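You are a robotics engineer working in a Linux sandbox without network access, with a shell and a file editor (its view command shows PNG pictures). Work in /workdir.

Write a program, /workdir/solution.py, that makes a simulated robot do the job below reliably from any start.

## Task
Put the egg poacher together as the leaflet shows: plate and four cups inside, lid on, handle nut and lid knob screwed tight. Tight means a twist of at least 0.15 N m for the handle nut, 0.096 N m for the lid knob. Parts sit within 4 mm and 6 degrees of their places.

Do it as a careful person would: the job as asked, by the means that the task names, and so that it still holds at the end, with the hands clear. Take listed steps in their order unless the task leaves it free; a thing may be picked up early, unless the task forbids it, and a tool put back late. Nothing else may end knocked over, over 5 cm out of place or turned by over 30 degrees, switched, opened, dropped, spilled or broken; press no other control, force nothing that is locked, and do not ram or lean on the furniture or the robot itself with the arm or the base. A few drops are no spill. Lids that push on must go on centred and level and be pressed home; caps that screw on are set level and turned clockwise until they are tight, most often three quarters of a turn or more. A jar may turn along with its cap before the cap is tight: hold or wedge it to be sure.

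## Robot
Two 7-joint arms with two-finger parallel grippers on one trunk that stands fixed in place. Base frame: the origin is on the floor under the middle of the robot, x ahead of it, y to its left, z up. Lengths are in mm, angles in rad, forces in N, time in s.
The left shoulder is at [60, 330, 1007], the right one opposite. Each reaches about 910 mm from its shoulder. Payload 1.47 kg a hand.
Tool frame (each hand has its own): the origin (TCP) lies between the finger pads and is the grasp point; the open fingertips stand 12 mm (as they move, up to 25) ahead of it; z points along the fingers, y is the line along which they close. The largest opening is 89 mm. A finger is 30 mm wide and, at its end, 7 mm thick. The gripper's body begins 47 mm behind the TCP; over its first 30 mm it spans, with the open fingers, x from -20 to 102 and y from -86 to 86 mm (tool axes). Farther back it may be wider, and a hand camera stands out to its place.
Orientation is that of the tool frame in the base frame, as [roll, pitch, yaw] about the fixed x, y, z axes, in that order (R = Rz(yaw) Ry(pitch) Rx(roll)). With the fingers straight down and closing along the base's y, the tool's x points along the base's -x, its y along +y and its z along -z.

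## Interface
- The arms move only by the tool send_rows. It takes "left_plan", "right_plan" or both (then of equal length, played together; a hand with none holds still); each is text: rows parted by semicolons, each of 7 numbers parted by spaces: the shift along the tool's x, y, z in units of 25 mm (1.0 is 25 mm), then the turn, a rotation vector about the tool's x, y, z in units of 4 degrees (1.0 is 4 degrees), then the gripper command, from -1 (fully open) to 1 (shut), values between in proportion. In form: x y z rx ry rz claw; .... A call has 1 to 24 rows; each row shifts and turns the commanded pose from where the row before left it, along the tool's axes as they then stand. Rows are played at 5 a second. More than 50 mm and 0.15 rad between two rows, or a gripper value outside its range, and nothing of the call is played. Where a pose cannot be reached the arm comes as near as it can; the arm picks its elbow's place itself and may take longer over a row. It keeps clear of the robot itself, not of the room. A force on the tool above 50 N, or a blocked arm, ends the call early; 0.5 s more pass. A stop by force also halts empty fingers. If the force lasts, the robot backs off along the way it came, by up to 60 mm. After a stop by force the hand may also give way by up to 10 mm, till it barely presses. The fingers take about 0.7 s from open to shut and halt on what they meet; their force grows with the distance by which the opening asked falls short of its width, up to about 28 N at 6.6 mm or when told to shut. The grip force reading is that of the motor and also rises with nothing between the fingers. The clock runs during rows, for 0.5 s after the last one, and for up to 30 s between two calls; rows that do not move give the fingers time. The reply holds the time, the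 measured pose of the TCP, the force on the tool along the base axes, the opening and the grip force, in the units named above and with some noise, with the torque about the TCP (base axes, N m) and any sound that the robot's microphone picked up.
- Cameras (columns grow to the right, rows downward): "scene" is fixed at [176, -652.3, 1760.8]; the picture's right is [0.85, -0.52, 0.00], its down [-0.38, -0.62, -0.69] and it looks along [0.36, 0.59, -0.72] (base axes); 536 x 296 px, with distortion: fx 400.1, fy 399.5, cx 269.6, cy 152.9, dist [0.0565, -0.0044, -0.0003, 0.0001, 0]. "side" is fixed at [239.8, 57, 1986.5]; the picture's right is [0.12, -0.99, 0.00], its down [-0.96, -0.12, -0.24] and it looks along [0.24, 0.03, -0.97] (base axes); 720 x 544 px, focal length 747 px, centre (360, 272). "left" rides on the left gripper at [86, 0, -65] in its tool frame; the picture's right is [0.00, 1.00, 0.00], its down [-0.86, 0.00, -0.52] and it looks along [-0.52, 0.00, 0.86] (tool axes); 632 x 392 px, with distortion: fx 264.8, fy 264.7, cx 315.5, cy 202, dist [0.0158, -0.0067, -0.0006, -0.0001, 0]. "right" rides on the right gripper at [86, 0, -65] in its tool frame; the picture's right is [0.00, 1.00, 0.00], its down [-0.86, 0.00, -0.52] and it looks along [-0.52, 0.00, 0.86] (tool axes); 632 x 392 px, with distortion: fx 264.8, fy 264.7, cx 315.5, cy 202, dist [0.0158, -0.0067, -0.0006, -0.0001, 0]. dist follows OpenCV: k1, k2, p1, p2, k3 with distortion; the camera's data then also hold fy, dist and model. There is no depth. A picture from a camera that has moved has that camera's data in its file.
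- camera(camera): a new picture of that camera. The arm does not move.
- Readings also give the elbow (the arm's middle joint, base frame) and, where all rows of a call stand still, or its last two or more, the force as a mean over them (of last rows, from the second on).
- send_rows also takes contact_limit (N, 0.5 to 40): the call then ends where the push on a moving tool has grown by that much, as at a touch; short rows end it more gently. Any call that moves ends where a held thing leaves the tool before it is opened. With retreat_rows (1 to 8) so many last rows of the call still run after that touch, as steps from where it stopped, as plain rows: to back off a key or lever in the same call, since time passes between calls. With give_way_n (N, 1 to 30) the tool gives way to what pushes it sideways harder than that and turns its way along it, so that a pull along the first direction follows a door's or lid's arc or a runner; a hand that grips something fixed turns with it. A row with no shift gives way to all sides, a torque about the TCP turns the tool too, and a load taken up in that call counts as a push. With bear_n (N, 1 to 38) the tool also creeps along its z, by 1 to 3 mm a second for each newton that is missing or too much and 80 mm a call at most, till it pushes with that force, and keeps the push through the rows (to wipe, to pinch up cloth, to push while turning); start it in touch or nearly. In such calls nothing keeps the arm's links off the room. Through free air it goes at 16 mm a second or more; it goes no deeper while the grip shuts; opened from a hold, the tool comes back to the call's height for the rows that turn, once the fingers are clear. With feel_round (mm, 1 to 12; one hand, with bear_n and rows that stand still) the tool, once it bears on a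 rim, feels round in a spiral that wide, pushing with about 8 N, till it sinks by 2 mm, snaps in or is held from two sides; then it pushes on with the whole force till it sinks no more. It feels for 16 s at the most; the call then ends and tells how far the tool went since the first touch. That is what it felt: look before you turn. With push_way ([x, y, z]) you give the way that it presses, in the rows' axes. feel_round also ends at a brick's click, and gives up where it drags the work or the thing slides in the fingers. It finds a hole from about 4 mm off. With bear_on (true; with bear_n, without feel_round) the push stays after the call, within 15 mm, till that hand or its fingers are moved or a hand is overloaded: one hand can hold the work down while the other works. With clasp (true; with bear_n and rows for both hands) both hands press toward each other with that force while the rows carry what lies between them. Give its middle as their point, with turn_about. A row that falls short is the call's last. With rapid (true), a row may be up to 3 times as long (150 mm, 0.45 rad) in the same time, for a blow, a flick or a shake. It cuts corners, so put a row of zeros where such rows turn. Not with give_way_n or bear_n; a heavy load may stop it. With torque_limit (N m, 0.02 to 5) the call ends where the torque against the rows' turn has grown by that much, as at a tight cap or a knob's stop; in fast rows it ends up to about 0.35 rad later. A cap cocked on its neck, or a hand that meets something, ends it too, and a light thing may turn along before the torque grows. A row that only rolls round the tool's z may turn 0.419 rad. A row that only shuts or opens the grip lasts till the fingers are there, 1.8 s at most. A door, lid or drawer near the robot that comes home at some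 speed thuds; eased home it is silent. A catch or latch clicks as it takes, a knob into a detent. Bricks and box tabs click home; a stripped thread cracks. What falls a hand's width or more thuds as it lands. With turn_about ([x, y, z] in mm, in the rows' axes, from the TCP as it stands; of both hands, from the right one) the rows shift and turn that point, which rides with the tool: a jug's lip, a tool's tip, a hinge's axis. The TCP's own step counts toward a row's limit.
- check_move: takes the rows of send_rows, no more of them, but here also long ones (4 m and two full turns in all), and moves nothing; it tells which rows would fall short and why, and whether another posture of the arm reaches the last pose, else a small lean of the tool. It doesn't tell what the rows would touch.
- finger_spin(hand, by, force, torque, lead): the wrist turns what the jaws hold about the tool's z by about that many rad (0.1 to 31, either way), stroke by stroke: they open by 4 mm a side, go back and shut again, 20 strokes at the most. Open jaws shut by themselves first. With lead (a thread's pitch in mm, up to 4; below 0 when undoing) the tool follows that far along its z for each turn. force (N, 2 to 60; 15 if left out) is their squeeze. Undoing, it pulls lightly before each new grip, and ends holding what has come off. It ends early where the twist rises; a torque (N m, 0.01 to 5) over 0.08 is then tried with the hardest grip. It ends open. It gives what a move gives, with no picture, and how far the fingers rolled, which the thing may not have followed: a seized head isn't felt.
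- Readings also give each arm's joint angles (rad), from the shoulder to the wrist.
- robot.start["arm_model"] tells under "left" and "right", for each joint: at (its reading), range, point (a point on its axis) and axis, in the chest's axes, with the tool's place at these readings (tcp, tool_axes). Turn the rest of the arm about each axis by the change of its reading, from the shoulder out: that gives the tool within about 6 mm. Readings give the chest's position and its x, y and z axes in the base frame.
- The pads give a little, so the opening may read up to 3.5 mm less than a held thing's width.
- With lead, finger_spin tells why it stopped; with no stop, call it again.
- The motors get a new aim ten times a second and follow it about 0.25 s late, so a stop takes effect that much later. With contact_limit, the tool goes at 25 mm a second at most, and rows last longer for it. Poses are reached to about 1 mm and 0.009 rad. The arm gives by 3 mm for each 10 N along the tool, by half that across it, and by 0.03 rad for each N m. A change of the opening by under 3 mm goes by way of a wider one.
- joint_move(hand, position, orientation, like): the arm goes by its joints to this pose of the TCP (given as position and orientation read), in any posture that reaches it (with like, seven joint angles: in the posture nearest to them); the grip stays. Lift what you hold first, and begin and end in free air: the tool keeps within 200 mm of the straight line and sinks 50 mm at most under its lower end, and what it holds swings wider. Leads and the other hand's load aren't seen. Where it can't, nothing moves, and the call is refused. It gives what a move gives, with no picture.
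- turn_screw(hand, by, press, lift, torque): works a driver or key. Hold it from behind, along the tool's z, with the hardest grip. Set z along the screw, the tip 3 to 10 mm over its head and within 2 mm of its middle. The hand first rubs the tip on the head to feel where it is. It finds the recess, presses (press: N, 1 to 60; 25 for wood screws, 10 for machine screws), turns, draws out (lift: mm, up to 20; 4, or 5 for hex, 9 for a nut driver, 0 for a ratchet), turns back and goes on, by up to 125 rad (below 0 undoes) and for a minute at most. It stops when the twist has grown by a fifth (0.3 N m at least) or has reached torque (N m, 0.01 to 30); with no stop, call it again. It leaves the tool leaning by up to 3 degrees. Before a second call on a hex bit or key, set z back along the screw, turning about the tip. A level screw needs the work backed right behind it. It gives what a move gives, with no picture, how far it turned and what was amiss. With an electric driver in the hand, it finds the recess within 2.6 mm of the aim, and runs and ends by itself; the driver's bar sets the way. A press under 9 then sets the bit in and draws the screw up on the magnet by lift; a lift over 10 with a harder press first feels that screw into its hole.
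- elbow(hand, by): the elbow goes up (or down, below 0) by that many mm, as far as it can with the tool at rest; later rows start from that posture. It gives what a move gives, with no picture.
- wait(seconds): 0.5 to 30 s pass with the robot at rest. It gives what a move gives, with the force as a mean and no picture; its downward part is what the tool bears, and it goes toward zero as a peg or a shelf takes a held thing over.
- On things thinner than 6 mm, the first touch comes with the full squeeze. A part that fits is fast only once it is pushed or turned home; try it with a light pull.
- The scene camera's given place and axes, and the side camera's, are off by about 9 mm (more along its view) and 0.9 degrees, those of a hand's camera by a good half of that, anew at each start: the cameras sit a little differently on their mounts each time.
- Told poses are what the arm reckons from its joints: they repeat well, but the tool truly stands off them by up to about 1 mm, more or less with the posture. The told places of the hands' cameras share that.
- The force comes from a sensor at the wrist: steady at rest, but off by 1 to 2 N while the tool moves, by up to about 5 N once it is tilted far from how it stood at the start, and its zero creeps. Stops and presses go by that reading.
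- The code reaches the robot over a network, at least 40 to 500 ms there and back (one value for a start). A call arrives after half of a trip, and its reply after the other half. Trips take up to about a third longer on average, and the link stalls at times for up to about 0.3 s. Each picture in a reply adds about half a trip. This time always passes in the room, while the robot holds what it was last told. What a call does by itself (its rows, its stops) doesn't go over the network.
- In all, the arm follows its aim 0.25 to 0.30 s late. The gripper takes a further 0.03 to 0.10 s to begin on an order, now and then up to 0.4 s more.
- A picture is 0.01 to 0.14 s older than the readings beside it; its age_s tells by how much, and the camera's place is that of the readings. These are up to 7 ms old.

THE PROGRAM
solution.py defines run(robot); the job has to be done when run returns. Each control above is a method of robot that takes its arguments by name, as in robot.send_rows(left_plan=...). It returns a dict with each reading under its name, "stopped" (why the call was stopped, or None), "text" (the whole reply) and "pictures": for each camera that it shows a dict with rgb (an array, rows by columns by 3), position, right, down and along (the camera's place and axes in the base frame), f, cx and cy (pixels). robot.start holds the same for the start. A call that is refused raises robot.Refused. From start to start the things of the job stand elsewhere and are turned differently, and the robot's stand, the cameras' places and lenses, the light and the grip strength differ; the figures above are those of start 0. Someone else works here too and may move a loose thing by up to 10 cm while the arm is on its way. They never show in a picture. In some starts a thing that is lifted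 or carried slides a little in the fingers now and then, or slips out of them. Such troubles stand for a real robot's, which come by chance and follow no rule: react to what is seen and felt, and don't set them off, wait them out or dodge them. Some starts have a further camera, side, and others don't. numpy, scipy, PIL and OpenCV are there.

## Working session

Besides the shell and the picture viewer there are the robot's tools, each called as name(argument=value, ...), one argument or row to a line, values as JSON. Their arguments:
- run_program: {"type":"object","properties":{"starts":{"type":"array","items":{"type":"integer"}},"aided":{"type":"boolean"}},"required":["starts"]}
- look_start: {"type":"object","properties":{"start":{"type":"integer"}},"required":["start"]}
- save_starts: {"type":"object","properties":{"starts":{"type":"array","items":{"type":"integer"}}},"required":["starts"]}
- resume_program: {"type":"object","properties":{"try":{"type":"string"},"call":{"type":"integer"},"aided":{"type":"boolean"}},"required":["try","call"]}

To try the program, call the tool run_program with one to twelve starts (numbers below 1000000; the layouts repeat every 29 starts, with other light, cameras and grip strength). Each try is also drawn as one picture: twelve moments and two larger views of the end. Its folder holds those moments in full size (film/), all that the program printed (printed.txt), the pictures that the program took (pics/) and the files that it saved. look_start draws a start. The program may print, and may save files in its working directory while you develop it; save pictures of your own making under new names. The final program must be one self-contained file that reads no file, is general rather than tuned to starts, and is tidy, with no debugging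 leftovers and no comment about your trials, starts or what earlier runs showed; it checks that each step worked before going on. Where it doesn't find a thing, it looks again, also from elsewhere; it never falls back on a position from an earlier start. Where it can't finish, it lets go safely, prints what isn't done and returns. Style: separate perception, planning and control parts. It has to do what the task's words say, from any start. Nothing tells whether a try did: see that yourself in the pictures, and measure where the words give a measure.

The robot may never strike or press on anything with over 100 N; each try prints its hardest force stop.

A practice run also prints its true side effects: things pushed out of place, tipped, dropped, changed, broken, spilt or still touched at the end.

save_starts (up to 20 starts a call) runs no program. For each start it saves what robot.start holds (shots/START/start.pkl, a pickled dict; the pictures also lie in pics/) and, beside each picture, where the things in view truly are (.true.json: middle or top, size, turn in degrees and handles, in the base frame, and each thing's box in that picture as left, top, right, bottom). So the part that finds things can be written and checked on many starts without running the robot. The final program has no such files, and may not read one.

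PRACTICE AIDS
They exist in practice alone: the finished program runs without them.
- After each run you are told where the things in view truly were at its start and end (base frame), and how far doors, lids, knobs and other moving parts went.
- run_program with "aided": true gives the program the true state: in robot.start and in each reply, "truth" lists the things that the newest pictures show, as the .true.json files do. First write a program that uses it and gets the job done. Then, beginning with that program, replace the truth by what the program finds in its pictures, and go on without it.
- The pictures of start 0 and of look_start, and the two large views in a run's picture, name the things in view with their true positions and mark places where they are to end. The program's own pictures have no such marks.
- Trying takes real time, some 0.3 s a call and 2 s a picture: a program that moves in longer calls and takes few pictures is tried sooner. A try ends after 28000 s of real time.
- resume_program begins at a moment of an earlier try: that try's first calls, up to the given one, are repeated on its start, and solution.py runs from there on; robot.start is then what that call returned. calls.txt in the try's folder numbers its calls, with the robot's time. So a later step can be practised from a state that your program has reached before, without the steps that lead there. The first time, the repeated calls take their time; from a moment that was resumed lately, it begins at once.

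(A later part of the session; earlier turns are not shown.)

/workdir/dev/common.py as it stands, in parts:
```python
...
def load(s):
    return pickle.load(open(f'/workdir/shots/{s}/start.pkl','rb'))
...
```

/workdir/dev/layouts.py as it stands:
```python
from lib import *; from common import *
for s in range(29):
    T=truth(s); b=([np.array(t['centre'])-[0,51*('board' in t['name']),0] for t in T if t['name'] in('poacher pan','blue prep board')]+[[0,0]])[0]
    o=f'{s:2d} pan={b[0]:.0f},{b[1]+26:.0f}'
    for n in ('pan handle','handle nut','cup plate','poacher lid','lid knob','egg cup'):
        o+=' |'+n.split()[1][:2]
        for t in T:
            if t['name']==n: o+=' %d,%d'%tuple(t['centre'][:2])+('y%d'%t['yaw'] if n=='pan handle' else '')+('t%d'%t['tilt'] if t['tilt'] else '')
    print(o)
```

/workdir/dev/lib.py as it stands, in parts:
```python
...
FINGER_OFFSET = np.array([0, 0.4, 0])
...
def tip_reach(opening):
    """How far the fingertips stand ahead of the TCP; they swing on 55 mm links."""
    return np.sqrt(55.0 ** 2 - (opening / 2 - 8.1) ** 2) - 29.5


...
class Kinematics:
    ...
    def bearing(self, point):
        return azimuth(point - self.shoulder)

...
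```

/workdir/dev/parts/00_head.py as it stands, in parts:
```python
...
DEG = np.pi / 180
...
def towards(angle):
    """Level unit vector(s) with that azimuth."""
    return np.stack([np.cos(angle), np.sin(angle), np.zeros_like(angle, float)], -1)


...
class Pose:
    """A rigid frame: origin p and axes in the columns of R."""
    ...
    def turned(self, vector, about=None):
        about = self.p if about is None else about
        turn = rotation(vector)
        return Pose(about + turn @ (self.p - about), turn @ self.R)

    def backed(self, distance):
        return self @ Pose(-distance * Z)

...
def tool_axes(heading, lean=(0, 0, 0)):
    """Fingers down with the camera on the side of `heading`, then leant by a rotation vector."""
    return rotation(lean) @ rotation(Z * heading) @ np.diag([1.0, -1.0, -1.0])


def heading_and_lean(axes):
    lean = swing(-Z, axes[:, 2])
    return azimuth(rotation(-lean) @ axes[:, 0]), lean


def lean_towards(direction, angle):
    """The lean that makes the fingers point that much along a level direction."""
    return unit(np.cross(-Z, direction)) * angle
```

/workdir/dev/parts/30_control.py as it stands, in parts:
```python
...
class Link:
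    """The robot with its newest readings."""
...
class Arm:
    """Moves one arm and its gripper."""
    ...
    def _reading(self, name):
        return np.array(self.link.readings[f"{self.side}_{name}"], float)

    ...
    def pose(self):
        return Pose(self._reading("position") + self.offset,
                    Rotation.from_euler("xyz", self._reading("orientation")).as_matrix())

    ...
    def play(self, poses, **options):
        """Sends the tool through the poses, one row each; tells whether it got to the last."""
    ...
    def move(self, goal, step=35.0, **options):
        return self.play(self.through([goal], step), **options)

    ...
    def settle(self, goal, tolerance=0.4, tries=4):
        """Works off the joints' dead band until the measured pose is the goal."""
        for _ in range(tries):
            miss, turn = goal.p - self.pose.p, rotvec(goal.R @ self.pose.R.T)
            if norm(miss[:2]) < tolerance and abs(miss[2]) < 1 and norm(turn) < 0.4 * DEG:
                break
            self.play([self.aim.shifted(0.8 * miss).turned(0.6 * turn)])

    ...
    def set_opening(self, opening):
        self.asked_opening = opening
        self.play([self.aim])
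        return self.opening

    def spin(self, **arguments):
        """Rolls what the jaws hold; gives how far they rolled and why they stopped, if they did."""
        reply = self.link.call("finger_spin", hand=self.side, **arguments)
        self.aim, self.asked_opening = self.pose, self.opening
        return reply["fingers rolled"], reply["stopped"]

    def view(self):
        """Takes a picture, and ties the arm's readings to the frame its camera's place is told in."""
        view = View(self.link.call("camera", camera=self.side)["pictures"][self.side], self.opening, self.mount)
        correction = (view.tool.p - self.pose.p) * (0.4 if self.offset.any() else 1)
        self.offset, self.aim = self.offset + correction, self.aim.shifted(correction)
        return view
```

```bash
cd /workdir/dev; cat exp/util.py | head -60; cat build.py ed.py; cat common.py; ls exp; tail -20 ../runs/016_start9/log.txt | cut -c1-200; grep -n "finger_spin\|handle nut" ../runs/016_start9/log.txt | cut -c1-220
```

```text
import pickle
np.set_printoptions(suppress=True,precision=2,linewidth=200)
CAM=CAMERA_ON_TOOL
def campose(arm,pt,d,twist,pitch):
    pt=np.array(pt,float); h=arm.chain.bearing(pt)+twist*DEG
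    R=tool_axes(h,lean_towards(towards(h),pitch*DEG))
    return Pose(pt-R@CAM.z*d-R@CAM.p,R)
SHOTS=[]; NCALL=[0]
LOG=open('log.txt','w')
def log(*a): print(*a,file=LOG,flush=True)
_call=Link.call
def call(self,control,**kw):
    r=_call(self,control,**kw); NCALL[0]+=1
    if control=='camera': self.last=r['pictures'][kw['camera']]
    elif control!='check_move' and (r['stopped'] or control=='finger_spin' or 'bear_n' in kw): log('   ',NCALL[0],control,{k:v for k,v in kw.items() if 'plan' not in k},'->',r['stopped'],'|',' / '.join(l for l in r['text'].split('\n') if not l.startswith(('left_','right_','chest','truth')))[:600])
    return r
Link.call=call
def shot(arm,tag):
    v=arm.view(); p=dict(arm.link.last); p.update(opening=arm.opening,side=arm.side,tag=tag,mount=arm.mount); SHOTS.append(p); return v
def dump(extra=None):
    pickle.dump({'shots':SHOTS,'extra':extra},open('shots.pkl','wb'))
def st(a,tag=''): log(NCALL[0],tag,'p',a.pose.p,'aim',a.aim.p,'rot',rotvec(a.pose.R@a.aim.R.T)/DEG,'F',a.force,'T',a.torque,'op',a.opening,a._reading('grip_force'))
def ps(p): return f'{p.p} yaw {p.yaw/DEG:.1f} z {p.z[:2]/DEG}'
NAMES={'pan':'poacher pan','handle':'pan handle','nut':'handle nut','plate':'cup plate','cup':'egg cup','lid':'poacher lid','knob':'lid knob'}
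SG={'left':1,'right':-1}
def home(a): 
    a.move(a.aim.at_height(max(a.aim.p[2],980))); a.move(Pose([400,SG[a.side]*450,1050],tool_axes(0)))
def begin(robot):
    link=Link(robot); A={s:Arm(link,s) for s in SIDES}; T=robot.start['truth']; V=[]
    for s,a in A.items(): a.move(a.aim.at_height(1130))
    for s,a in A.items():
        R=tool_axes(0,lean_towards(X,31*DEG))
        a.jump(Pose(np.array([610,SG[s]*290,1220])-R@CAM.p,R)); a.play([a.aim])
        V.append(shot(a,'survey')); T=T+link.readings['truth']
    T=list({(t['name'],tuple(t['centre'])):t for t in T}.values())
    board=find_board(V)
    for s,a in A.items():
        p=np.array([board.p[0]-50,board.p[1]+SG[s]*300,1000]); V=[]
        for tw in (-130,-45,45,130):
            a.move(Pose(p,tool_axes(a.chain.bearing(p)+tw*DEG)),rest=True); V.append(shot(a,'cal'))
        a.mount,a.board,m=calibrate(V,board); log(s,a.mount,ps(a.board),np.median(abs(m)),a.offset)
        home(a)
    return link,A,T
def guess(T,shape,k=0):
    t=[t for t in T if t['name']==NAMES[shape.name]][k]; R=rotation(Z*t['yaw']*DEG)
    return Pose(np.array(t['centre'])-R@shape.middle,R)
def look(a,shape,g,at=None,d=185,spread=(3,3,1,1,1,4),n=2):
    c=g@(shape.middle if at is None else np.array(at,float)); V=[]
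    for tw,pi in ((-70,15),(70,15),(0,25),(-35,30),(35,30),(0,45)):
        P=campose(a,c,d,tw,pi)
        if c[0]>a.board.p[0]+100 and abs(c[1]-a.board.p[1])<300 and pi<20: continue
        if a.chain.posture(P) is None or len(V)>=n: continue
        P.p[2]=max(P.p[2],875); a.move(P,rest=True); V.append(shot(a,shape.name))
    f=Fit(V,shape,g,np.array(spread,float)).search().polish(); log('look',shape.name,ps(f.pose),'score %.2f'%f.score,'d',f.pose.p-g.p)
    return f.pose
def tr(a,*shapes):
    for t in a.link.readings['truth']:
        if t['name'] in [NAMES[s.name] for s in shapes]: log('  truth',t['name'],t['centre'],t['yaw'],t['tilt'],t['foot_top_z'])
def grasp_at(tip,width,heading=0): return Pose(np.array(tip,float),tool_axes(heading))@Pose(-FINGER_OFFSET-Z*tip_reach(width))
def pick(a,P,width,gap=14,squeeze=0,shape=None,G=None):
import glob,sys
s='\n\n'.join(open(f).read() for f in sorted(glob.glob('/workdir/dev/parts/*.py')))
open('/workdir/dev/lib.py','w').write(s)
for f in sys.argv[1:]: s+='\n\n'+open(f).read()
open('/workdir/solution.py','w').write(s)
def sub(f,a,b,n=1):
    import glob
    f=f if '/' in f or f.endswith('.py') else glob.glob(f'/workdir/dev/parts/{f}*')[0]
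    s=open(f).read(); assert a in s,(f,a); open(f,'w').write(s.replace(a,b,n))
import pickle, json, glob, numpy as np
def load(s):
    return pickle.load(open(f'/workdir/shots/{s}/start.pkl','rb'))
def truth(s):
    out={}
    for f in glob.glob(f'/workdir/shots/{s}/pics/*.true.json'):
        for t in json.load(open(f))['things']:
            out[(t['name'],tuple(t['centre']))]=t
    return list(out.values())
def shots(s,run='005'):
    d=pickle.load(open(f'/workdir/runs/{run}_start{s}/shots.pkl','rb')); return d['shots'],d['extra']
S5=[1,2,3,4,18,19,20,25,26,28]
np.set_printoptions(suppress=True,precision=2,linewidth=200)
def mkview(p,mount=np.zeros(6)):
    import lib
    v=lib.View(p,p['opening'],mount); v.tag=p['tag']; v.side=p['side']; v.raw=p['rgb']; return v
import cv2
def views5(s):
    C=pickle.load(open('/workdir/dev/cal5.pkl','rb')); S,T=shots(s)
    return [mkview(p,C[s,p['side']]) for p in S],T
def zoom(v,centre,half,size=450,pts=(),gain=1,lines=(),col=(0,0,255)):
    """crop round pixel (or 3D point, half in mm) with 3D points overlaid; BGR"""
    centre=np.array(centre,float)
    if len(centre)==3:
        half=half*265/((centre-v.camera.p)@v.camera.z); centre=v.project(centre)
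    k=size/(2*half); M=np.array([[k,0,size/2-k*centre[0]],[0,k,size/2-k*centre[1]]])
    im=cv2.warpAffine(v.raw[...,::-1].copy(),M,(size,size),flags=cv2.INTER_CUBIC)
    if gain!=1: im=np.uint8(255*(im/255.)**(1/gain))
    if len(pts):
        for u in v.project(np.array(pts,float))*k+M[:,2]: cv2.circle(im,tuple(np.int32(u*8)),7,col,-1,cv2.LINE_AA,3)
    for l in lines:
        cv2.polylines(im,[np.int32((v.project(np.array(l,float))*k+M[:,2])*8)],False,(0,255,0),1,cv2.LINE_AA,3)
    return im
def scene_of(s):
    import lib
    d=pickle.load(open(f'/workdir/dev/scenes/scene{s}.pkl','rb')); P=lambda m: lib.Pose(m[:3,3],m[:3,:3]); sc=lib.Scene(P(d['board']),P(d['leaflet']))
    parts={p.name:p for p in (lib.PAN,lib.HANDLE,lib.NUT,lib.PLATE,lib.CUP,lib.LID,lib.KNOB)}
    sc.things=[lib.Thing(parts[n],P(m)) for n,m in d['things']]; return sc
def ps(p): return f'{p.p.round(1)} yaw {np.degrees(p.yaw):.1f} tilt {np.degrees(p.tilt):.1f}'
def PM(m):
    import lib; return lib.Pose(m[:3,3],m[:3,:3])
def scene_from(d):
    import lib
    sc=lib.Scene(PM(d['board']),PM(d['leaflet'])); parts={p.name:p for p in lib.SEARCH_ORDER}
    sc.things=[lib.Thing(parts[n],PM(m)) for n,m,h in d['things']]
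    for t,(n,m,h) in zip(sc.things,d['things']):
        t.held=h if isinstance(h,str) else None
        if isinstance(h,int): t.attach(sc.things[h])
    return sc
def run_views(run):
    out={}; f=open(glob.glob(f'/workdir/runs/{run}*/views.pkl')[0] if '_' not in run else f'/workdir/runs/{run}/views.pkl','rb')
    while True:
        try: p=pickle.load(f)
        except EOFError: return out
        out[p['n']]=p
def rv(p):
    p=dict(p); p['rgb']=cv2.imdecode(p['rgb'],1); p['tag']=p['n']; return mkview(p,p['mount'])
e1.py
e2.py
e3.py
e4.py
e5.py
e6.py
e7.py
trace.py
util.py
  File "solution.py", line 2018, in run
    try: _run(robot)
         ~~~~^^^^^^^
  File "solution.py", line 1936, in run
    job.assemble()
    ~~~~~~~~~~~~^^
  File "solution.py", line 1840, in assemble
    self._persist(self._fit, step)
    ~~~~~~~~~~~~~^^^^^^^^^^^^^^^^^
  File "solution.py", line 2014, in persist
    log('=====',action.__name__,*map(show,a),'t=%.0f'%link.readings['time']); return _persist(self,action,*a)
                                                                                     ~~~~~~~~^^^^^^^^^^^^^^^^
  File "solution.py", line 1846, in _persist
    return action(*arguments)
  File "solution.py", line 1907, in _fit
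    thing = min((thing for thing in self.scene.all(step.part) if thing.host is not host),
                key=lambda thing: level_distance(thing.middle, host.middle))
ValueError: min() iterable argument is empty

 483/102 END t=1032 cpu=114
13:  26/ 10    handle nut [ 462.  -249.   749.5] y0 t0.0
30:  79/ 22 ===== _fit step handle nut t=159
31:  79/ 22 locate handle nut
32:  88/ 25   = refind handle nut fit [ 462.4 -248.8  749.5] y0 t0.0 s0.56 n300 ch[ 0.  0. -0.][-0.   0.  -0.1] c0.71 | err [-0.6 -0.8 -0.1] y-140 t0  
33:  88/ 25 grasp handle nut <right c0.0 gap20 w22.4 g[ 0.1  0.4 30.4] lean0 tw-10 -> [596.5 -74.2 826.5] y31 t0.0>
34:  91/ 26   = track handle nut fit [ 462.6 -248.9  749.6] y0 t0.0 s0.56 n104 ch[ 0.2 -0.1  0. ][ 0.  0. -0.] c0.71 | err [-0.3 -0.9 -0. ] y-140 t0  
35:  93/ 27   = track handle nut fit [ 462.7 -249.4  749.6] y0 t0.0 s0.46 n112 ch[ 0.1 -0.4  0. ][0. 0. 0.] c0.76 | err [-0.2 -1.4 -0. ] y-140 t0  
37: 101/ 28   = track handle nut [596.6 -73.2 861. ] y16 t179.6 fit [597.  -73.2 850.8] y31 t1.4 s0.36 n76 ch[ 0.1  0.  -0.3][ 0.   1.4 -0. ] c0.74 | err [ 0.8 -1.2 -0.8] y-110 t0  
39: 107/ 28  = seat handle nut <right c0.0 gap20 w22.4 g[ 0.1  0.4 30.4] lean0 tw-10 -> [596.5 -74.2 826.5] y31 t0.0> step handle nut  at [ 0.  -0.   7.2] F [-0.1 -0.4 -0.3] 
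40: 107/ 28 screw handle nut <right c0.0 gap20 w22.4 g[ 0.1  0.4 30.4] lean0 tw-10 -> [596.5 -74.2 826.5] y31 t0.0> step handle nut
41: 109/ 29   = track handle nut fit [596.4 -73.6 833. ] y31 t0.0 s0.31 n113 ch[-0.1  0.7  0. ][-0.  0. -0.] c0.75 | err [ 0.4 -0.5 -0.6] y-111 t0  
42: 114/ 29    . finger_spin {'by': 20.0} None  18.151 p [596.6 -75.1 861.8] F [-0.2, -0.3, -0.4] Tz -0.01 op 35.5
43: 115/ 29    . finger_spin {'by': 20.0} None  19.373 p [595.8 -74.9 859.5] F [-0.5, -0.2, -0.3] Tz -0.02 op 34.3
44: 116/ 29    . finger_spin {'by': 13.36980098815464} the twist at the wrist rose to the torque asked for  0.175 p [595.9 -74.8 859.8] F [-0.3, -0.2, -0.5] Tz 0.0 op 34.3
46: 126/ 32   = track handle nut [594.5 -74.8 826.5] y30 t0.0 fit [594.3 -75.5 826.2] y30 t2.7 s0.45 n295 ch[-0.5 -0.5 -0.3][ 1.6  2.1 -0.1] c0.65 | err [-0.3 -1.6 -1.4] y-130 t0  
47: 126/ 32  = _check handle nut <right c0.0 gap20 w22.4 g[ 0.1  0.4 30.4] lean0 tw-10 -> [596.5 -74.2 826.5] y31 t0.0> step handle nut  misfit 0.4 2.7 
141: 447/102    . finger_spin {'by': 20.0} None  19.024 p [596.8  54.1 897.2] F [0.6, 0.2, -0.3] Tz -0.01 op 55.3
142: 448/102    . finger_spin {'by': 1.082192982974675} None  1.082 p [596.9  54.3 896.9] F [0.6, 0.0, -0.5] Tz 0.0 op 55.3
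```

```bash
cd /workdir/dev; sed -n 60,100p exp/util.py | grep -n -A8 "def restore\|def save"; cat exp/e7.py | head -30; python3 -c "
import pickle
d=pickle.load(open('/workdir/runs/017_start2/state90.pkl','rb')); print(d['readings'].keys()); print(d['readings']['truth'][0]); print(d['readings']['text'])"
```

```text
9:def save(name,link,A,**kw):
10-    pickle.dump(dict(start={k:v for k,v in link.readings.items() if k!='pictures'},arms={s:(a.offset,a.mount,a.aim.p,a.aim.R,a.asked_opening,a.board.p,a.board.R) for s,a in A.items()},n=NCALL[0],kw={k:(('P',v.p,v.R) if isinstance(v,Pose) else v) for k,v in kw.items()}),open(name+'.pkl','wb')); log('SAVED',name,NCALL[0])
11:def restore(robot,path):
12-    d=pickle.load(open(path,'rb')); link=Link(robot); link.readings={**d['start'],**robot.start}; A={s:Arm(link,s) for s in SIDES}; NCALL[0]=d['n']
13-    for s,a in A.items():
14-        a.offset,a.mount,p,R,a.asked_opening,bp,bR=d['arms'][s]; a.aim=Pose(p,R); a.board=Pose(bp,bR)
15-    return link,A,{k:(Pose(*v[1:]) if isinstance(v,tuple) and v[0]=='P' else v) for k,v in d['kw'].items()}
np.set_printoptions(suppress=True,precision=2,linewidth=200)
def run(robot):
    link=Link(robot); a=Arm(link,'right')
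    for z in (900,960):
        P=Pose([680,-400,z],tool_axes(0)); a.move(P,rest=True)
        for x in (740,750,760,770,780,790,820):
            G=Pose([x,-400,z],P.R); r=a.play(a.line(G)+[G]); a.aim=G
            print(z,round(level_distance(G.p,a.chain.shoulder)),a.pose.p-G.p,rotvec(a.pose.R@G.R.T)/DEG,a.angles[3],r['stopped'],a.chain.posture(G) is not None)
        print(' / '.join(l for l in r['text'].split('\n') if not l.startswith(('left_','right_','chest','truth')))[:500])
        a.play(a.line(P)+[P]); print('back',a.pose.p-P.p)
dict_keys(['stopped', 'text', 'time', 'left_position', 'left_orientation', 'left_ft_force', 'left_wrist_torque', 'left_opening', 'left_grip_force', 'left_joint angles', 'left_elbow', 'right_position', 'right_orientation', 'right_ft_force', 'right_wrist_torque', 'right_opening', 'right_grip_force', 'right_joint angles', 'right_elbow', 'chest position', 'chest axes', 'truth', 'arm_model', "left joints allow a turn about the tool's z of", "right joints allow a turn about the tool's z of", 'left_mean force', 'right_mean force', 'taken', 'every row is in reach', 'stopped in row 9 (left hand)'])
{'name': 'pan handle', 'centre': [596.0, -150.0, 812.0], 'size': [181.0, 26.0, 24.0], 'yaw': -90.0, 'tilt': 7, 'foot_top_z': [788.0, 835.0]}
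time: 171.3
left_position: [601.0, -64.2, 912.9]
left_orientation: [3.14, 0.0, 0.923]
left_ft_force: [0.0, -0.6, -0.6]
left_mean force: [0.16, -0.5, -0.61]
left_wrist_torque: [0.1, -0.02, 0.0]
left_opening: 88.7
left_grip_force: 0.2
left_joint angles: [1.061, 0.927, -0.836, 1.049, 0.646, 1.403, 1.274]
left_elbow: [217.8, 126.2, 1155.2]
right_position: [389.3, -519.7, 1039.1]
right_orientation: [-3.141, 0.005, 0.004]
right_ft_force: [-0.2, -0.1, -0.2]
right_mean force: [-0.21, -0.15, -0.18]
right_wrist_torque: [0.02, -0.03, 0.0]
right_opening: 88.7
right_grip_force: 0.1
right_joint angles: [-0.531, -0.332, 0.009, 2.168, 0.0, 1.309, -0.525]
right_elbow: [21.1, -306.0, 1300.8]
left joints allow a turn about the tool's z of: [4.538, -1.92]
chest position: [-0.2, 0.1, 1006.7]
chest axes: [[1.0, 0.0, 0.0], [0.0, 1.0, 0.0], [0.0, 0.0, 1.0]]
```

```bash
cd /workdir/dev; cat > exp/e8.py <<'E'
import pickle
np.set_printoptions(suppress=True,precision=2,linewidth=200)
LOG=open('log.txt','w')
def log(*a): print(*a,file=LOG,flush=True)
def run(robot):
    d=pickle.load(open('/workdir/runs/017_start2/state90.pkl','rb')); link=Link(robot); link.readings={**d['readings'],**robot.start}
    a=Arm(link,'left'); a.offset,a.mount=d['arms'][0][:2]; a.aim=a.pose; a.asked_opening=a.opening
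    T=lambda n:[t for t in link.readings['truth'] if t['name']==n][0]
    def st(tag):
        n,p=T('handle nut'),T('poacher pan')
        log(tag,'hand %.1f'%(heading_and_lean(a.pose.R)[0]/DEG),'nut',n['yaw'],n['centre'],'pan',p['yaw'],p['centre'],'rel',n['yaw']-p['yaw'],'T',a.torque,'F',a.force,'op',a.opening,a._reading('grip_force'))
    def centre(tw=90):
        a.set_opening(32); a.view()
        P=Pose(np.r_[np.array(T('handle nut')['centre'][:2])+[-2,0],a.aim.p[2]],tool_axes(a.chain.bearing(a.aim.p)+tw*DEG))@Pose(-FINGER_OFFSET); a.move(P); a.settle(P)
    def turn(deg): a.play([a.aim.turned(-deg*DEG*min(row/3,1)*Z) for row in range(1,7)])
    def loosen():
        centre(0); st('open'); a.set_opening(0); st('shut')
        for i in range(6): turn(-8); st('undo')
        a.set_opening(32); st('open')
    centre(); st('open'); a.set_opening(0); st('shut')
    for i in range(9): turn(6); st('step')
    turn(0); st('rest'); turn(0); st('rest')
    loosen()
    for tq in (0.17,0.21,0.25):
        centre(); st('before'); log(a.spin(by=2.0,lead=1,torque=tq)); st('spin %.2f'%tq); log(link.readings['text'].split('\n')[-1][:300]); loosen()
E
python3 build.py exp/e8.py
```

```text
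(no output)
```

resume_program(
  try="017_start2",
  call=160,
  aided=true,
)

```text
start 2: the program ran to its end; ended at 569 s after 84 calls; force stops 0; side effects: none; picture: runs/018_start2/film.png
truly, at the start (base frame, mm): pan handle middle [500.0, -207.0, 770.0], turned -90.0 degrees; cup plate middle [540.0, 248.0, 761.0], turned -90.0 degrees; egg cup middle [613.0, -302.0, 773.0], turned -21.0 degrees; egg cup middle [734.0, -215.0, 773.0], turned 62.0 degrees; egg cup middle [422.0, -203.0, 763.0], turned -81.0 degrees; egg cup middle [410.0, -50.0, 765.0], turned 120.0 degrees; poacher lid middle [646.0, 467.0, 776.0], turned 8.0 degrees; handle nut middle [425.0, -122.0, 750.0], turned 66.0 degrees; lid knob middle [418.0, 480.0, 755.0], turned -53.0 degrees; poacher pan middle [595.0, 29.0, 796.0], turned -90.0 degrees; blue prep board middle [595.0, 80.0, 751.0], turned -90.0 degrees
truly, at the end (base frame, mm): pan handle middle [581.0, -150.0, 820.0], turned -97.0 degrees; cup plate middle [540.0, 248.0, 761.0], turned -90.0 degrees; egg cup middle [613.0, -302.0, 773.0], turned -21.0 degrees; egg cup middle [734.0, -215.0, 773.0], turned 62.0 degrees; egg cup middle [422.0, -203.0, 763.0], turned -81.0 degrees; egg cup middle [410.0, -50.0, 765.0], turned 120.0 degrees; poacher lid middle [646.0, 467.0, 776.0], turned 8.0 degrees; handle nut middle [590.0, -73.0, 835.0], turned -36.0 degrees; lid knob middle [418.0, 480.0, 755.0], turned -53.0 degrees; poacher pan middle [602.0, 28.0, 796.0], turned -97.0 degrees; blue prep board middle [595.0, 80.0, 751.0], turned -90.0 degrees; poacher leaflet middle [861.0, 88.0, 873.0], turned -91.0 degrees
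```

```bash
cd /workdir; cut -c1-200 runs/018_start2/log.txt | sed 's/\.0,/,/g; s/, 835.0//; s/, 796.0//'
```

```text
open hand 52.9 nut -53.0 [592, -73] pan -92.0 [595, 29] rel 39.0 T [ 0.14 -0.01  0.01] F [ 0.2 -0.9 -0.7] op 31.6 0.0
shut hand 52.9 nut -53.0 [592, -73] pan -92.0 [595, 29] rel 39.0 T [ 0.06 -0.02 -0.01] F [ 2.3  0.3 -0.7] op 23.5 23.7
step hand 46.6 nut -53.0 [592, -73] pan -92.0 [595, 29] rel 39.0 T [ 0.08  0.05 -0.01] F [-1.8 -1.  -0.8] op 23.1 23.9
step hand 40.7 nut -53.0 [592, -73] pan -92.0 [595, 29] rel 39.0 T [ 0.07 -0.01 -0.05] F [ 0.6 -0.5 -0.7] op 22.8 23.5
step hand 35.0 nut -55.0 [592, -73] pan -92.0 [595, 29] rel 37.0 T [ 0.1  -0.04  0.06] F [ 0.2 -0.6 -0.8] op 22.1 24.0
step hand 29.0 nut -60.0 [592, -73] pan -92.0 [595, 29] rel 32.0 T [0.09 0.   0.1 ] F [ 0.2 -0.6 -0.7] op 22.1 23.4
step hand 23.1 nut -65.0 [591, -73] pan -92.0 [595, 29] rel 27.0 T [ 0.07 -0.02  0.13] F [-0.9  0.2 -0.6] op 22.4 23.2
step hand 16.9 nut -70.0 [591, -73] pan -93.0 [597, 28] rel 23.0 T [0.04 0.   0.18] F [-2.4  1.5 -0.3] op 22.4 23.9
step hand 11.1 nut -72.0 [590, -73] pan -94.0 [598, 28] rel 22.0 T [ 0.11 -0.01  0.16] F [ 0.3 -0.8 -0.5] op 23.1 24.5
step hand 5.0 nut -73.0 [589, -73] pan -95.0 [599, 28] rel 22.0 T [0.08 0.02 0.16] F [-2.2  1.5  0. ] op 23.5 23.7
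step hand -1.1 nut -73.0 [589, -73] pan -96.0 [599, 28] rel 23.0 T [0.03 0.01 0.15] F [-0.4 -0.4 -0.4] op 24.1 23.5
rest hand -1.1 nut -74.0 [589, -73] pan -96.0 [599, 28] rel 22.0 T [ 0.08 -0.01  0.11] F [-0.2 -1.2 -0.6] op 24.1 23.8
rest hand -1.1 nut -74.0 [589, -73] pan -96.0 [599, 28] rel 22.0 T [ 0.13 -0.01  0.1 ] F [-0.7 -1.  -0.1] op 24.1 23.8
open hand -37.1 nut -74.0 [589, -73] pan -96.0 [599, 28] rel 22.0 T [ 0.06 -0.08  0.02] F [-0.2 -0.4 -0.6] op 32.0 0.0
shut hand -37.1 nut -73.0 [589, -73] pan -96.0 [599, 29] rel 23.0 T [ 0.15 -0.09  0.05] F [-0.3 -2.  -0.6] op 23.1 24.0
undo hand -29.3 nut -73.0 [589, -73] pan -96.0 [599, 29] rel 23.0 T [ 0.05 -0.09 -0.02] F [-0.4 -0.8 -1.1] op 22.4 24.1
undo hand -21.4 nut -68.0 [590, -73] pan -95.0 [598, 29] rel 27.0 T [ 0.02 -0.1  -0.08] F [ 1.9 -2.4 -0.4] op 22.4 23.8
undo hand -13.2 nut -60.0 [590, -73] pan -95.0 [598, 29] rel 35.0 T [ 0.12 -0.01 -0.02] F [ 0.4 -0.7 -0.8] op 22.4 23.8
undo hand -5.3 nut -52.0 [590, -73] pan -95.0 [598, 29] rel 43.0 T [ 0.08 -0.05 -0.01] F [-0.8 -0.1 -0.1] op 22.4 23.7
undo hand 2.8 nut -44.0 [590, -73] pan -95.0 [598, 29] rel 51.0 T [ 0.12 -0.03  0.01] F [ 0.3 -1.1 -0.6] op 22.4 24.0
undo hand 10.7 nut -36.0 [590, -73] pan -95.0 [598, 29] rel 59.0 T [ 0.11 -0.01  0.03] F [ 0.3 -1.1 -0.5] op 22.4 24.1
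open hand 10.8 nut -36.0 [590, -73] pan -95.0 [598, 29] rel 59.0 T [ 0.07 -0.05  0.02] F [-0.1 -0.5 -0.9] op 31.6 0.0
before hand 52.8 nut -36.0 [590, -73] pan -95.0 [598, 29] rel 59.0 T [ 0.09 -0.01  0.02] F [ 0.1 -0.6 -0.5] op 31.6 0.0
(0.367, 'the twist at the wrist rose to the torque asked for')
spin 0.17 hand 23.6 nut -67.0 [590, -73] pan -95.0 [598, 29] rel 28.0 T [0.09 0.01 0.02] F [ 0.3 -0.6 -1. ] op 34.3 0.1
stopped: the twist at the wrist rose to the torque asked for
open hand -37.4 nut -67.0 [590, -73] pan -95.0 [598, 29] rel 28.0 T [ 0.05 -0.04  0.02] F [-0.1 -0.3 -0.9] op 32.0 0.1
shut hand -37.3 nut -67.0 [590, -73] pan -95.0 [598, 29] rel 28.0 T [ 0.04 -0.08  0.01] F [-0.4 -0.5  0. ] op 23.5 23.4
undo hand -29.5 nut -67.0 [590, -73] pan -95.0 [598, 29] rel 28.0 T [0.07 0.03 0.1 ] F [ 0.3 -0.7 -0.7] op 23.1 23.9
undo hand -21.6 nut -67.0 [590, -73] pan -94.0 [598, 29] rel 27.0 T [ 0.07  0.   -0.06] F [ 0.2 -0.6 -0.4] op 22.1 23.5
undo hand -13.5 nut -59.0 [590, -73] pan -94.0 [598, 29] rel 35.0 T [0.12 0.01 0.01] F [-0.1 -0.5 -0.1] op 22.4 23.9
undo hand -5.8 nut -51.0 [590, -73] pan -94.0 [598, 29] rel 43.0 T [ 0.11 -0.02  0.  ] F [-0.2 -1.  -0.6] op 22.4 23.7
undo hand 2.4 nut -43.0 [590, -73] pan -94.0 [598, 29] rel 51.0 T [ 0.1  -0.02  0.02] F [ 0.2 -0.6 -0.7] op 22.4 23.9
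undo hand 10.6 nut -35.0 [590, -73] pan -94.0 [598, 29] rel 59.0 T [ 0.08 -0.03  0.03] F [-0.1 -0.7 -0.4] op 22.4 23.7
open hand 10.6 nut -35.0 [590, -73] pan -94.0 [598, 29] rel 59.0 T [ 0.08 -0.03  0.02] F [ 0.  -0.5 -0.5] op 31.6 0.0
before hand 52.6 nut -35.0 [590, -73] pan -94.0 [598, 29] rel 59.0 T [0.07 0.01 0.02] F [ 0.2 -0.4 -0.5] op 31.6 0.1
(0.367, 'the twist at the wrist rose to the torque asked for')
spin 0.21 hand 22.0 nut -68.0 [590, -73] pan -96.0 [600, 28] rel 28.0 T [ 0.1  -0.03  0.02] F [ 0.  -0.6 -0.6] op 34.3 0.0
stopped: the twist at the wrist rose to the torque asked for
open hand -37.5 nut -68.0 [590, -73] pan -96.0 [600, 28] rel 28.0 T [0.08 0.02 0.01] F [ 0.3 -0.5 -0.2] op 31.6 0.0
shut hand -37.4 nut -68.0 [590, -73] pan -96.0 [600, 28] rel 28.0 T [ 0.02 -0.02  0.05] F [-0.6 -0.2  1.2] op 23.5 23.7
undo hand -29.2 nut -68.0 [590, -73] pan -96.0 [600, 28] rel 28.0 T [ 0.15 -0.12  0.07] F [-0.2 -0.5 -0.1] op 22.8 24.2
undo hand -21.3 nut -67.0 [590, -73] pan -96.0 [600, 28] rel 29.0 T [ 0.12 -0.03 -0.04] F [-0.1 -0.8 -0.5] op 22.4 23.6
undo hand -13.4 nut -59.0 [590, -73] pan -96.0 [600, 28] rel 37.0 T [ 0.06 -0.05 -0.01] F [-0.2 -0.3 -0.6] op 22.4 24.0
undo hand -5.5 nut -51.0 [590, -73] pan -96.0 [600, 28] rel 45.0 T [ 0.13 -0.02  0.  ] F [ 0.1 -0.9 -0.5] op 22.4 23.8
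undo hand 2.6 nut -43.0 [590, -73] pan -96.0 [600, 28] rel 53.0 T [0.17 0.01 0.02] F [ 0.4 -0.8 -0.4] op 22.4 24.3
undo hand 10.8 nut -35.0 [590, -73] pan -96.0 [600, 28] rel 61.0 T [ 0.15 -0.03  0.01] F [ 0.  -1.  -0.1] op 22.4 24.1
open hand 10.8 nut -35.0 [590, -73] pan -96.0 [600, 28] rel 61.0 T [ 0.12 -0.01  0.02] F [ 0.1 -0.8 -0.2] op 31.6 0.1
before hand 52.4 nut -35.0 [590, -73] pan -96.0 [600, 28] rel 61.0 T [ 0.05 -0.05  0.02] F [-0.2 -0.3 -0.3] op 31.6 0.1
(1.03, 'the twist at the wrist rose to the torque asked for')
spin 0.25 hand 13.7 nut -76.0 [589, -73] pan -98.0 [603, 28] rel 22.0 T [ 0.06 -0.07  0.02] F [-0.3 -0.4 -0.7] op 34.3 0.0
stopped: the twist at the wrist rose to the torque asked for
open hand -37.5 nut -76.0 [589, -73] pan -98.0 [603, 28] rel 22.0 T [ 0.14 -0.02  0.01] F [ 0.  -0.9 -0.8] op 31.6 0.1
shut hand -37.5 nut -76.0 [589, -73] pan -98.0 [603, 28] rel 22.0 T [0.05 0.02 0.07] F [-0.5 -1.1 -0.5] op 23.1 24.3
undo hand -29.5 nut -75.0 [589, -73] pan -98.0 [603, 28] rel 23.0 T [ 0.09 -0.08 -0.1 ] F [ 0.3 -1.2 -0.6] op 22.4 24.1
undo hand -21.6 nut -68.0 [590, -73] pan -97.0 [602, 28] rel 29.0 T [ 0.05 -0.01 -0.06] F [ 0.1 -0.7 -0.7] op 22.4 23.6
undo hand -13.4 nut -60.0 [590, -73] pan -97.0 [602, 28] rel 37.0 T [ 0.14 -0.04 -0.02] F [ 0.2 -1.2 -0.6] op 22.4 23.4
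undo hand -5.2 nut -52.0 [590, -73] pan -97.0 [602, 28] rel 45.0 T [ 0.1  -0.03 -0.01] F [ 0.3 -0.7 -0.6] op 22.4 23.9
undo hand 2.6 nut -44.0 [590, -73] pan -97.0 [602, 28] rel 53.0 T [ 0.11 -0.03  0.  ] F [-0.3 -0.4  0. ] op 22.4 24.5
undo hand 10.6 nut -36.0 [590, -73] pan -97.0 [602, 28] rel 61.0 T [0.06 0.01 0.  ] F [ 0.3 -0.7 -0.3] op 22.4 23.7
open hand 10.6 nut -36.0 [590, -73] pan -97.0 [602, 28] rel 61.0 T [0.1  0.01 0.02] F [ 0.3 -0.7 -0.6] op 31.6 0.2
```

```bash
cd /workdir/dev; python3 layouts.py | cut -c1-100 | head -32; python3 - <<'E'
s=open('exp/e8.py').read()
s=s[:s.index("    centre(); st('open'); a.set_opening(0)")]+'''
    def quick(deg,rows=1): a.play([a.aim.turned(-deg*DEG*row/rows*Z) for row in range(1,rows+1)])
    def loosen():
        centre(0); a.set_opening(0); quick(-50,8); a.set_opening(32); st('loosened')
    def trial(deg,rows,n):
        centre(); a.set_opening(0); st('shut %d/%d'%(deg,rows))
        for i in range(n):
            quick(deg,rows); st('step')
            if a.torque[2]>0.3: break
        a.set_opening(32); st('open')
    trial(10,1,7); loosen()
    trial(20,1,4); loosen()
    b=Arm(link,'right'); b.offset,b.mount=d['arms'][1][:2]; b.aim=b.pose; b.asked_opening=40
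    h=T('pan handle'); u=towards(h['yaw']*DEG); n=np.array(T('handle nut')['centre']); c=n+u*145; c[2]=819.5
    P=Pose(c,tool_axes(h['yaw']*DEG,lean_towards(-u,35*DEG)))@Pose((8-tip_reach(23))*Z)
    centre(); b.move(P.backed(80)); b.move(P,step=5,contact_limit=5); log(b.pose.p-P.p,link.readings['text'][-200:]); b.set_opening(15); log('held',b.opening)
    trial(6,1,10); loosen()
    trial(10,1,8); loosen()
    trial(20,1,5)
'''
open('exp/e9.py','w').write(s)
E
python3 build.py exp/e9.py
```

```text
 0 pan=645,55 |ha 498,-232y178t23 |nu 454,43 |pl 590,248 |li 624,496 |kn 454,154 |cu 761,-169 786,-2
 1 pan=695,105 |ha 475,-188y132t155 |nu 500,96 |pl 640,298 |li 749,452 |kn 613,507 |cu 803,-70 829,-
 2 pan=595,55 |ha 500,-207y-90 |nu 425,-122t58 |pl 540,248 |li 646,467 |kn 418,480 |cu 613,-302 734,
 3 pan=595,5 |ha 500,-257y-90 |nu 727,62 |pl 540,198 |li 649,352 |kn 672,196 |cu 424,-16t18 595,-416
 4 pan=595,5 |ha 460,-271y-12 |nu 436,-200t58 |pl 405,215t5 |li 642,396 |kn 473,385 |cu 402,-95 664,
 5 pan=0,26 |ha 545,-364y-113t25 |nu 661,-456t58 |pl 590,148 |li 699,302 |kn 453,258 |cu 753,-220 45
 6 pan=595,-95 |ha 409,-325y103t17 |nu 424,38 |pl 540,98 |li 649,252 |kn 518,326 |cu 703,-270 683,-4
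 7 pan=595,5 |ha 461,-269y59 |nu 417,81 |pl 540,198 |li 649,352 |kn 429,324 |cu 781,-236 618,-199 44
 8 pan=645,-45 |ha 541,-357y-89t22 |nu 822,-276 |pl 590,148 |li 683,363 |kn 715,131 |cu 817,-362t18 
 9 pan=595,55 |ha 647,-262y-4 |nu 463,-248 |pl 540,248 |li 649,402 |kn 463,445 |cu 724,-149 423,-85 
10 pan=595,-95 |ha 405,-206y-77t17 |nu 419,-362 |pl 540,98 |li 626,358t6 |kn 458,221 |cu 703,-270 51
11 pan=645,-45 |ha 453,-239y-70 |nu 778,-364 |pl 534,187 |li 506,384t4 |kn 466,6 |cu 835,-295 743,-2
12 pan=645,-95 |ha 550,-357y-90 |nu 506,-53 |pl 465,301t5 |li 699,252 |kn 781,67 |cu 753,-270 452,-3
13 pan=0,26 |ha 500,-297y94t163 |nu 519,-41 |pl 640,198 |li 727,406 |kn 559,438 |cu 657,-354 902,-25
14 pan=0,26 |ha 536,-256y-154t20 |nu 552,-97 |pl 640,248 |li 587,516t4 |kn 507,370 |cu 764,-151 867,
15 pan=595,5 |ha 423,-295y-111t2 |nu 402,120 |pl 540,198 |li 649,352 |kn 397,363 |cu 785,-298 650,-2
16 pan=595,-95 |ha 403,-315y-24t6 |nu 687,-340 |pl 402,101t5 |li 643,303 |kn 628,58 |cu 597,-296 728
17 pan=595,-45 |ha 474,-395y16 |nu 537,-314 |pl 540,148 |li 649,302 |kn 399,270 |cu 721,-238 766,-32
18 pan=695,5 |ha 516,-344y85t17 |nu 554,-205 |pl 640,198 |li 749,352 |kn 576,526t180 |cu 715,-240 70
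19 pan=595,55 |ha 399,-188y-105t90 |nu 405,214 |pl 540,248 |li 594,499 |kn 455,482 |cu 518,-202 775,
20 pan=645,5 |ha 597,-322y-119 |nu 779,-158 |pl 456,206t5 |li 699,352 |kn 502,359 |cu 816,-234 758,-
21 pan=595,-95 |ha 386,-333y102t163 |nu 504,-337 |pl 540,98 |li 629,343 |kn 410,246 |cu 513,-459 722
22 pan=595,5 |ha 411,-302y99t90 |nu 430,-28 |pl 403,237t5 |li 627,266 |kn 473,376 |cu 703,-170 787,-
23 pan=595,5 |ha 457,-253y-163 |nu 772,-216 |pl 540,198 |li 644,413 |kn 666,213 |cu 703,-170 792,-29
24 pan=645,55 |ha 550,-208y-90 |nu 461,149 |pl 590,248 |li 699,402 |kn 458,430 |cu 749,224 854,-209 
25 pan=595,105 |ha 402,-10y-111t27 |nu 540,-279 |pl 395,243t4 |li 428,542t4 |kn 523,344 |cu 800,-184
26 pan=645,-145 |ha 486,-315y-179t23 |nu 742,-472 |pl 590,48 |li 699,202 |kn 591,318t65 |cu 461,-227
27 pan=595,5 |ha 490,-243y53t20 |nu 510,-377 |pl 414,247t5 |li 649,352 |kn 669,208 |cu 798,-272 707,
28 pan=595,5 |ha 410,-10y-90 |nu 458,-22 |pl 413,286t5 |li 649,352 |kn 501,521t180 |cu 584,-425 483,
```

resume_program(
  try="017_start2",
  call=160,
  aided=true,
)

```text
start 2: the program ran to its end; ended at 523 s after 104 calls; force stops 0; side effects: ep handle is still touched; picture: runs/019_start2/film.png
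truly, at the start (base frame, mm): pan handle middle [500.0, -207.0, 770.0], turned -90.0 degrees; cup plate middle [540.0, 248.0, 761.0], turned -90.0 degrees; egg cup middle [613.0, -302.0, 773.0], turned -21.0 degrees; egg cup middle [734.0, -215.0, 773.0], turned 62.0 degrees; egg cup middle [422.0, -203.0, 763.0], turned -81.0 degrees; egg cup middle [410.0, -50.0, 765.0], turned 120.0 degrees; poacher lid middle [646.0, 467.0, 776.0], turned 8.0 degrees; handle nut middle [425.0, -122.0, 750.0], turned 66.0 degrees; lid knob middle [418.0, 480.0, 755.0], turned -53.0 degrees; poacher pan middle [595.0, 29.0, 796.0], turned -90.0 degrees; blue prep board middle [595.0, 80.0, 751.0], turned -90.0 degrees
truly, at the end (base frame, mm): pan handle middle [578.0, -148.0, 820.0], turned -97.0 degrees; cup plate middle [540.0, 248.0, 761.0], turned -90.0 degrees; egg cup middle [613.0, -302.0, 773.0], turned -21.0 degrees; egg cup middle [734.0, -215.0, 773.0], turned 62.0 degrees; egg cup middle [422.0, -203.0, 763.0], turned -81.0 degrees; egg cup middle [410.0, -50.0, 765.0], turned 120.0 degrees; poacher lid middle [646.0, 467.0, 776.0], turned 8.0 degrees; handle nut middle [588.0, -72.0, 835.0], turned -136.0 degrees; lid knob middle [418.0, 480.0, 755.0], turned -53.0 degrees; poacher pan middle [600.0, 29.0, 796.0], turned -97.0 degrees; blue prep board middle [595.0, 80.0, 751.0], turned -90.0 degrees; poacher leaflet middle [861.0, 88.0, 873.0], turned -91.0 degrees
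```

```bash
cd /workdir; cut -c1-200 runs/019_start2/log.txt | sed 's/\.0,/,/g; s/, 835.0//; s/, 796.0//'
```

```text
shut 10/1 hand 52.9 nut -53.0 [592, -73] pan -92.0 [595, 29] rel 39.0 T [ 0.06 -0.02 -0.01] F [ 2.3  0.3 -0.7] op 23.5 23.7
step hand 42.7 nut -53.0 [592, -73] pan -92.0 [595, 29] rel 39.0 T [ 0.14  0.06 -0.02] F [-0.2 -0.7 -0.4] op 22.8 23.7
step hand 33.1 nut -57.0 [592, -73] pan -92.0 [595, 29] rel 35.0 T [ 0.07 -0.02  0.13] F [-0.1 -0.5 -0.7] op 22.1 24.4
step hand 23.3 nut -65.0 [591, -73] pan -92.0 [595, 29] rel 27.0 T [0.1  0.03 0.2 ] F [-0.1 -0.7 -0.6] op 22.4 23.6
step hand 13.1 nut -72.0 [590, -73] pan -95.0 [598, 28] rel 23.0 T [0.16 0.05 0.27] F [-3.5  1.1  0.3] op 22.8 23.8
step hand 3.1 nut -73.0 [590, -73] pan -95.0 [598, 28] rel 22.0 T [ 0.22 -0.01  0.18] F [ 0.3 -0.8 -0.7] op 23.5 23.3
step hand -7.1 nut -73.0 [590, -73] pan -95.0 [598, 28] rel 22.0 T [ 0.05 -0.02  0.11] F [ 0.  -1.  -1.1] op 24.1 24.2
step hand -17.3 nut -73.0 [590, -73] pan -95.0 [598, 28] rel 22.0 T [ 0.09 -0.01  0.02] F [-0.1 -0.8 -0.6] op 23.5 23.8
open hand -17.3 nut -73.0 [590, -73] pan -95.0 [598, 28] rel 22.0 T [ 0.08 -0.02  0.02] F [ 0.1 -0.6 -1. ] op 31.6 0.0
loosened hand 12.9 nut -34.0 [590, -73] pan -94.0 [598, 29] rel 60.0 T [0.09 0.02 0.02] F [ 0.4 -0.6 -0.4] op 31.6 0.1
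shut 20/1 hand 52.9 nut -37.0 [590, -73] pan -94.0 [598, 29] rel 57.0 T [ 0.11 -0.01  0.03] F [-0.1 -0.7 -0.1] op 22.1 24.3
step hand 33.0 nut -57.0 [590, -73] pan -94.0 [598, 29] rel 37.0 T [ 0.1  -0.08  0.11] F [-0.7 -0.4 -0.5] op 22.1 24.1
step hand 13.1 nut -75.0 [589, -73] pan -97.0 [600, 28] rel 22.0 T [ 0.15 -0.01  0.25] F [-2.7  0.3 -0.1] op 22.4 24.1
step hand -7.1 nut -78.0 [587, -72] pan -99.0 [602, 28] rel 21.0 T [ 0.15 -0.04  0.15] F [ 0.4 -1.1 -1. ] op 24.1 23.9
step hand -27.5 nut -78.0 [587, -72] pan -99.0 [602, 28] rel 21.0 T [ 0.09  0.   -0.05] F [-1.7 -0.7 -0.5] op 22.8 23.7
open hand -27.4 nut -78.0 [587, -72] pan -99.0 [602, 28] rel 21.0 T [0.14 0.   0.02] F [ 0.2 -0.9 -0.6] op 32.0 0.1
loosened hand 12.8 nut -34.0 [588, -72] pan -97.0 [600, 29] rel 63.0 T [ 0.1  -0.01  0.01] F [ 0.2 -0.7 -0.5] op 31.6 0.1
[ 0.07 -0.5  -0.11] ight_elbow: [207.1, -326.9, 1266.0]
right joints allow a turn about the tool's z of: [2.094, -4.189]
chest position: [-0.2, 0.1, 1006.7]
chest axes: [[1, 0, 0.0], [0, 1, 0.0], [0, 0, 1.0]]
held 24.1
shut 6/1 hand 53.0 nut -36.0 [588, -72] pan -97.0 [600, 29] rel 61.0 T [ 0.06 -0.03  0.02] F [ 0.  -0.1 -0.3] op 22.4 24.4
step hand 46.5 nut -43.0 [588, -72] pan -97.0 [600, 29] rel 54.0 T [ 0.1  -0.06  0.04] F [-0.3 -0.4 -0.6] op 22.4 23.5
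step hand 40.9 nut -48.0 [588, -72] pan -97.0 [600, 29] rel 49.0 T [ 0.07 -0.09  0.06] F [-0.3 -0.2 -0.7] op 22.4 23.7
step hand 34.8 nut -54.0 [588, -72] pan -97.0 [600, 29] rel 43.0 T [ 0.03 -0.06  0.07] F [-2.3  1.5  0. ] op 22.4 23.8
step hand 28.8 nut -60.0 [588, -72] pan -97.0 [600, 29] rel 37.0 T [ 0.14 -0.08  0.07] F [-0.4 -0.5 -0.6] op 22.4 23.9
step hand 22.9 nut -66.0 [588, -72] pan -97.0 [600, 29] rel 31.0 T [ 0.03 -0.05  0.08] F [-2.6  1.7  0.3] op 22.4 24.2
step hand 17.1 nut -72.0 [588, -72] pan -97.0 [600, 29] rel 25.0 T [ 0.14 -0.06  0.07] F [-2.3  1.7 -0.1] op 22.4 23.7
step hand 11.1 nut -78.0 [588, -72] pan -97.0 [601, 29] rel 19.0 T [ 0.11 -0.03  0.08] F [-2.5  1.5 -0.1] op 22.4 24.1
step hand 4.8 nut -84.0 [588, -72] pan -97.0 [601, 29] rel 13.0 T [ 0.12 -0.03  0.08] F [-2.3  1.5  0. ] op 22.4 24.1
step hand -1.0 nut -90.0 [588, -72] pan -97.0 [601, 29] rel 7.0 T [ 0.06 -0.05  0.12] F [-2.6  2.2  0.2] op 22.4 23.8
step hand -7.0 nut -96.0 [588, -72] pan -97.0 [601, 29] rel 1.0 T [ 0.04 -0.03  0.17] F [-2.6  1.8  0.2] op 22.4 24.3
open hand -7.0 nut -96.0 [588, -72] pan -97.0 [601, 29] rel 1.0 T [ 0.08 -0.07  0.02] F [-0.3 -0.5 -0.6] op 31.6 0.0
loosened hand 12.6 nut -46.0 [588, -72] pan -97.0 [601, 29] rel 51.0 T [ 0.11 -0.04  0.02] F [-0.1 -0.8 -0.5] op 31.6 0.0
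shut 10/1 hand 52.9 nut -46.0 [588, -72] pan -97.0 [600, 29] rel 51.0 T [ 0.01 -0.06  0.01] F [ 0.3 -0.4 -0.6] op 23.1 24.0
step hand 42.8 nut -48.0 [588, -72] pan -97.0 [600, 29] rel 49.0 T [0.11 0.02 0.06] F [ 0.1 -0.5 -0.6] op 22.4 24.0
step hand 32.9 nut -58.0 [588, -72] pan -97.0 [600, 29] rel 39.0 T [ 0.09 -0.06  0.07] F [ 0.6 -0.9 -0.6] op 22.4 24.0
step hand 22.9 nut -68.0 [588, -72] pan -97.0 [600, 29] rel 29.0 T [ 0.08 -0.01  0.12] F [ 0.1 -0.5 -0.1] op 22.4 24.1
step hand 13.0 nut -78.0 [588, -72] pan -97.0 [600, 29] rel 19.0 T [ 0.09 -0.04  0.08] F [-0.4 -0.5 -0.4] op 22.4 24.1
step hand 3.0 nut -87.0 [588, -72] pan -97.0 [600, 29] rel 10.0 T [ 0.14 -0.06  0.12] F [ 0.3 -1.  -0.2] op 22.1 24.0
step hand -7.1 nut -97.0 [588, -72] pan -97.0 [600, 29] rel 0.0 T [ 0.11 -0.05  0.12] F [ 0.1 -0.7 -0.6] op 22.1 23.7
step hand -16.8 nut -106.0 [588, -72] pan -97.0 [600, 29] rel -9.0 T [ 0.11 -0.05  0.1 ] F [ 0.  -0.5 -0.6] op 22.4 24.1
step hand -26.9 nut -116.0 [588, -72] pan -97.0 [600, 29] rel -19.0 T [ 0.09 -0.03  0.19] F [-0.1 -0.7 -0.5] op 22.4 23.8
open hand -27.1 nut -116.0 [588, -72] pan -97.0 [600, 29] rel -19.0 T [ 0.04 -0.08  0.02] F [-0.3 -0.2 -0.7] op 31.6 0.1
loosened hand 12.8 nut -77.0 [588, -72] pan -97.0 [600, 29] rel 20.0 T [ 0.11 -0.05  0.03] F [-0.2 -0.7 -0.6] op 31.6 0.1
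shut 20/1 hand 52.8 nut -78.0 [588, -72] pan -97.0 [600, 29] rel 19.0 T [0.11 0.   0.08] F [ 0.6 -1.1 -0.2] op 22.8 24.0
step hand 32.9 nut -98.0 [588, -72] pan -97.0 [600, 29] rel -1.0 T [ 0.11 -0.01  0.13] F [-0.3 -0.3 -0.5] op 22.8 24.2
step hand 12.8 nut -118.0 [588, -72] pan -97.0 [600, 29] rel -21.0 T [ 0.07 -0.02  0.1 ] F [ 0.  -0.7 -0.6] op 22.8 23.5
step hand -6.8 nut -135.0 [588, -72] pan -97.0 [600, 29] rel -38.0 T [0.18 0.03 0.21] F [-1.4  1.5  0.1] op 23.1 23.7
step hand -27.1 nut -135.0 [588, -72] pan -97.0 [600, 29] rel -38.0 T [ 0.11 -0.03  0.07] F [ 0.8 -0.7 -0.8] op 24.1 23.2
step hand -46.9 nut -136.0 [588, -72] pan -97.0 [600, 29] rel -39.0 T [ 0.07 -0.03  0.23] F [-0.3 -0.3 -0.1] op 22.4 24.0
open hand -47.1 nut -136.0 [588, -72] pan -97.0 [600, 29] rel -39.0 T [ 0.09 -0.07  0.02] F [-0.3 -0.5 -0.4] op 31.6 0.1
```

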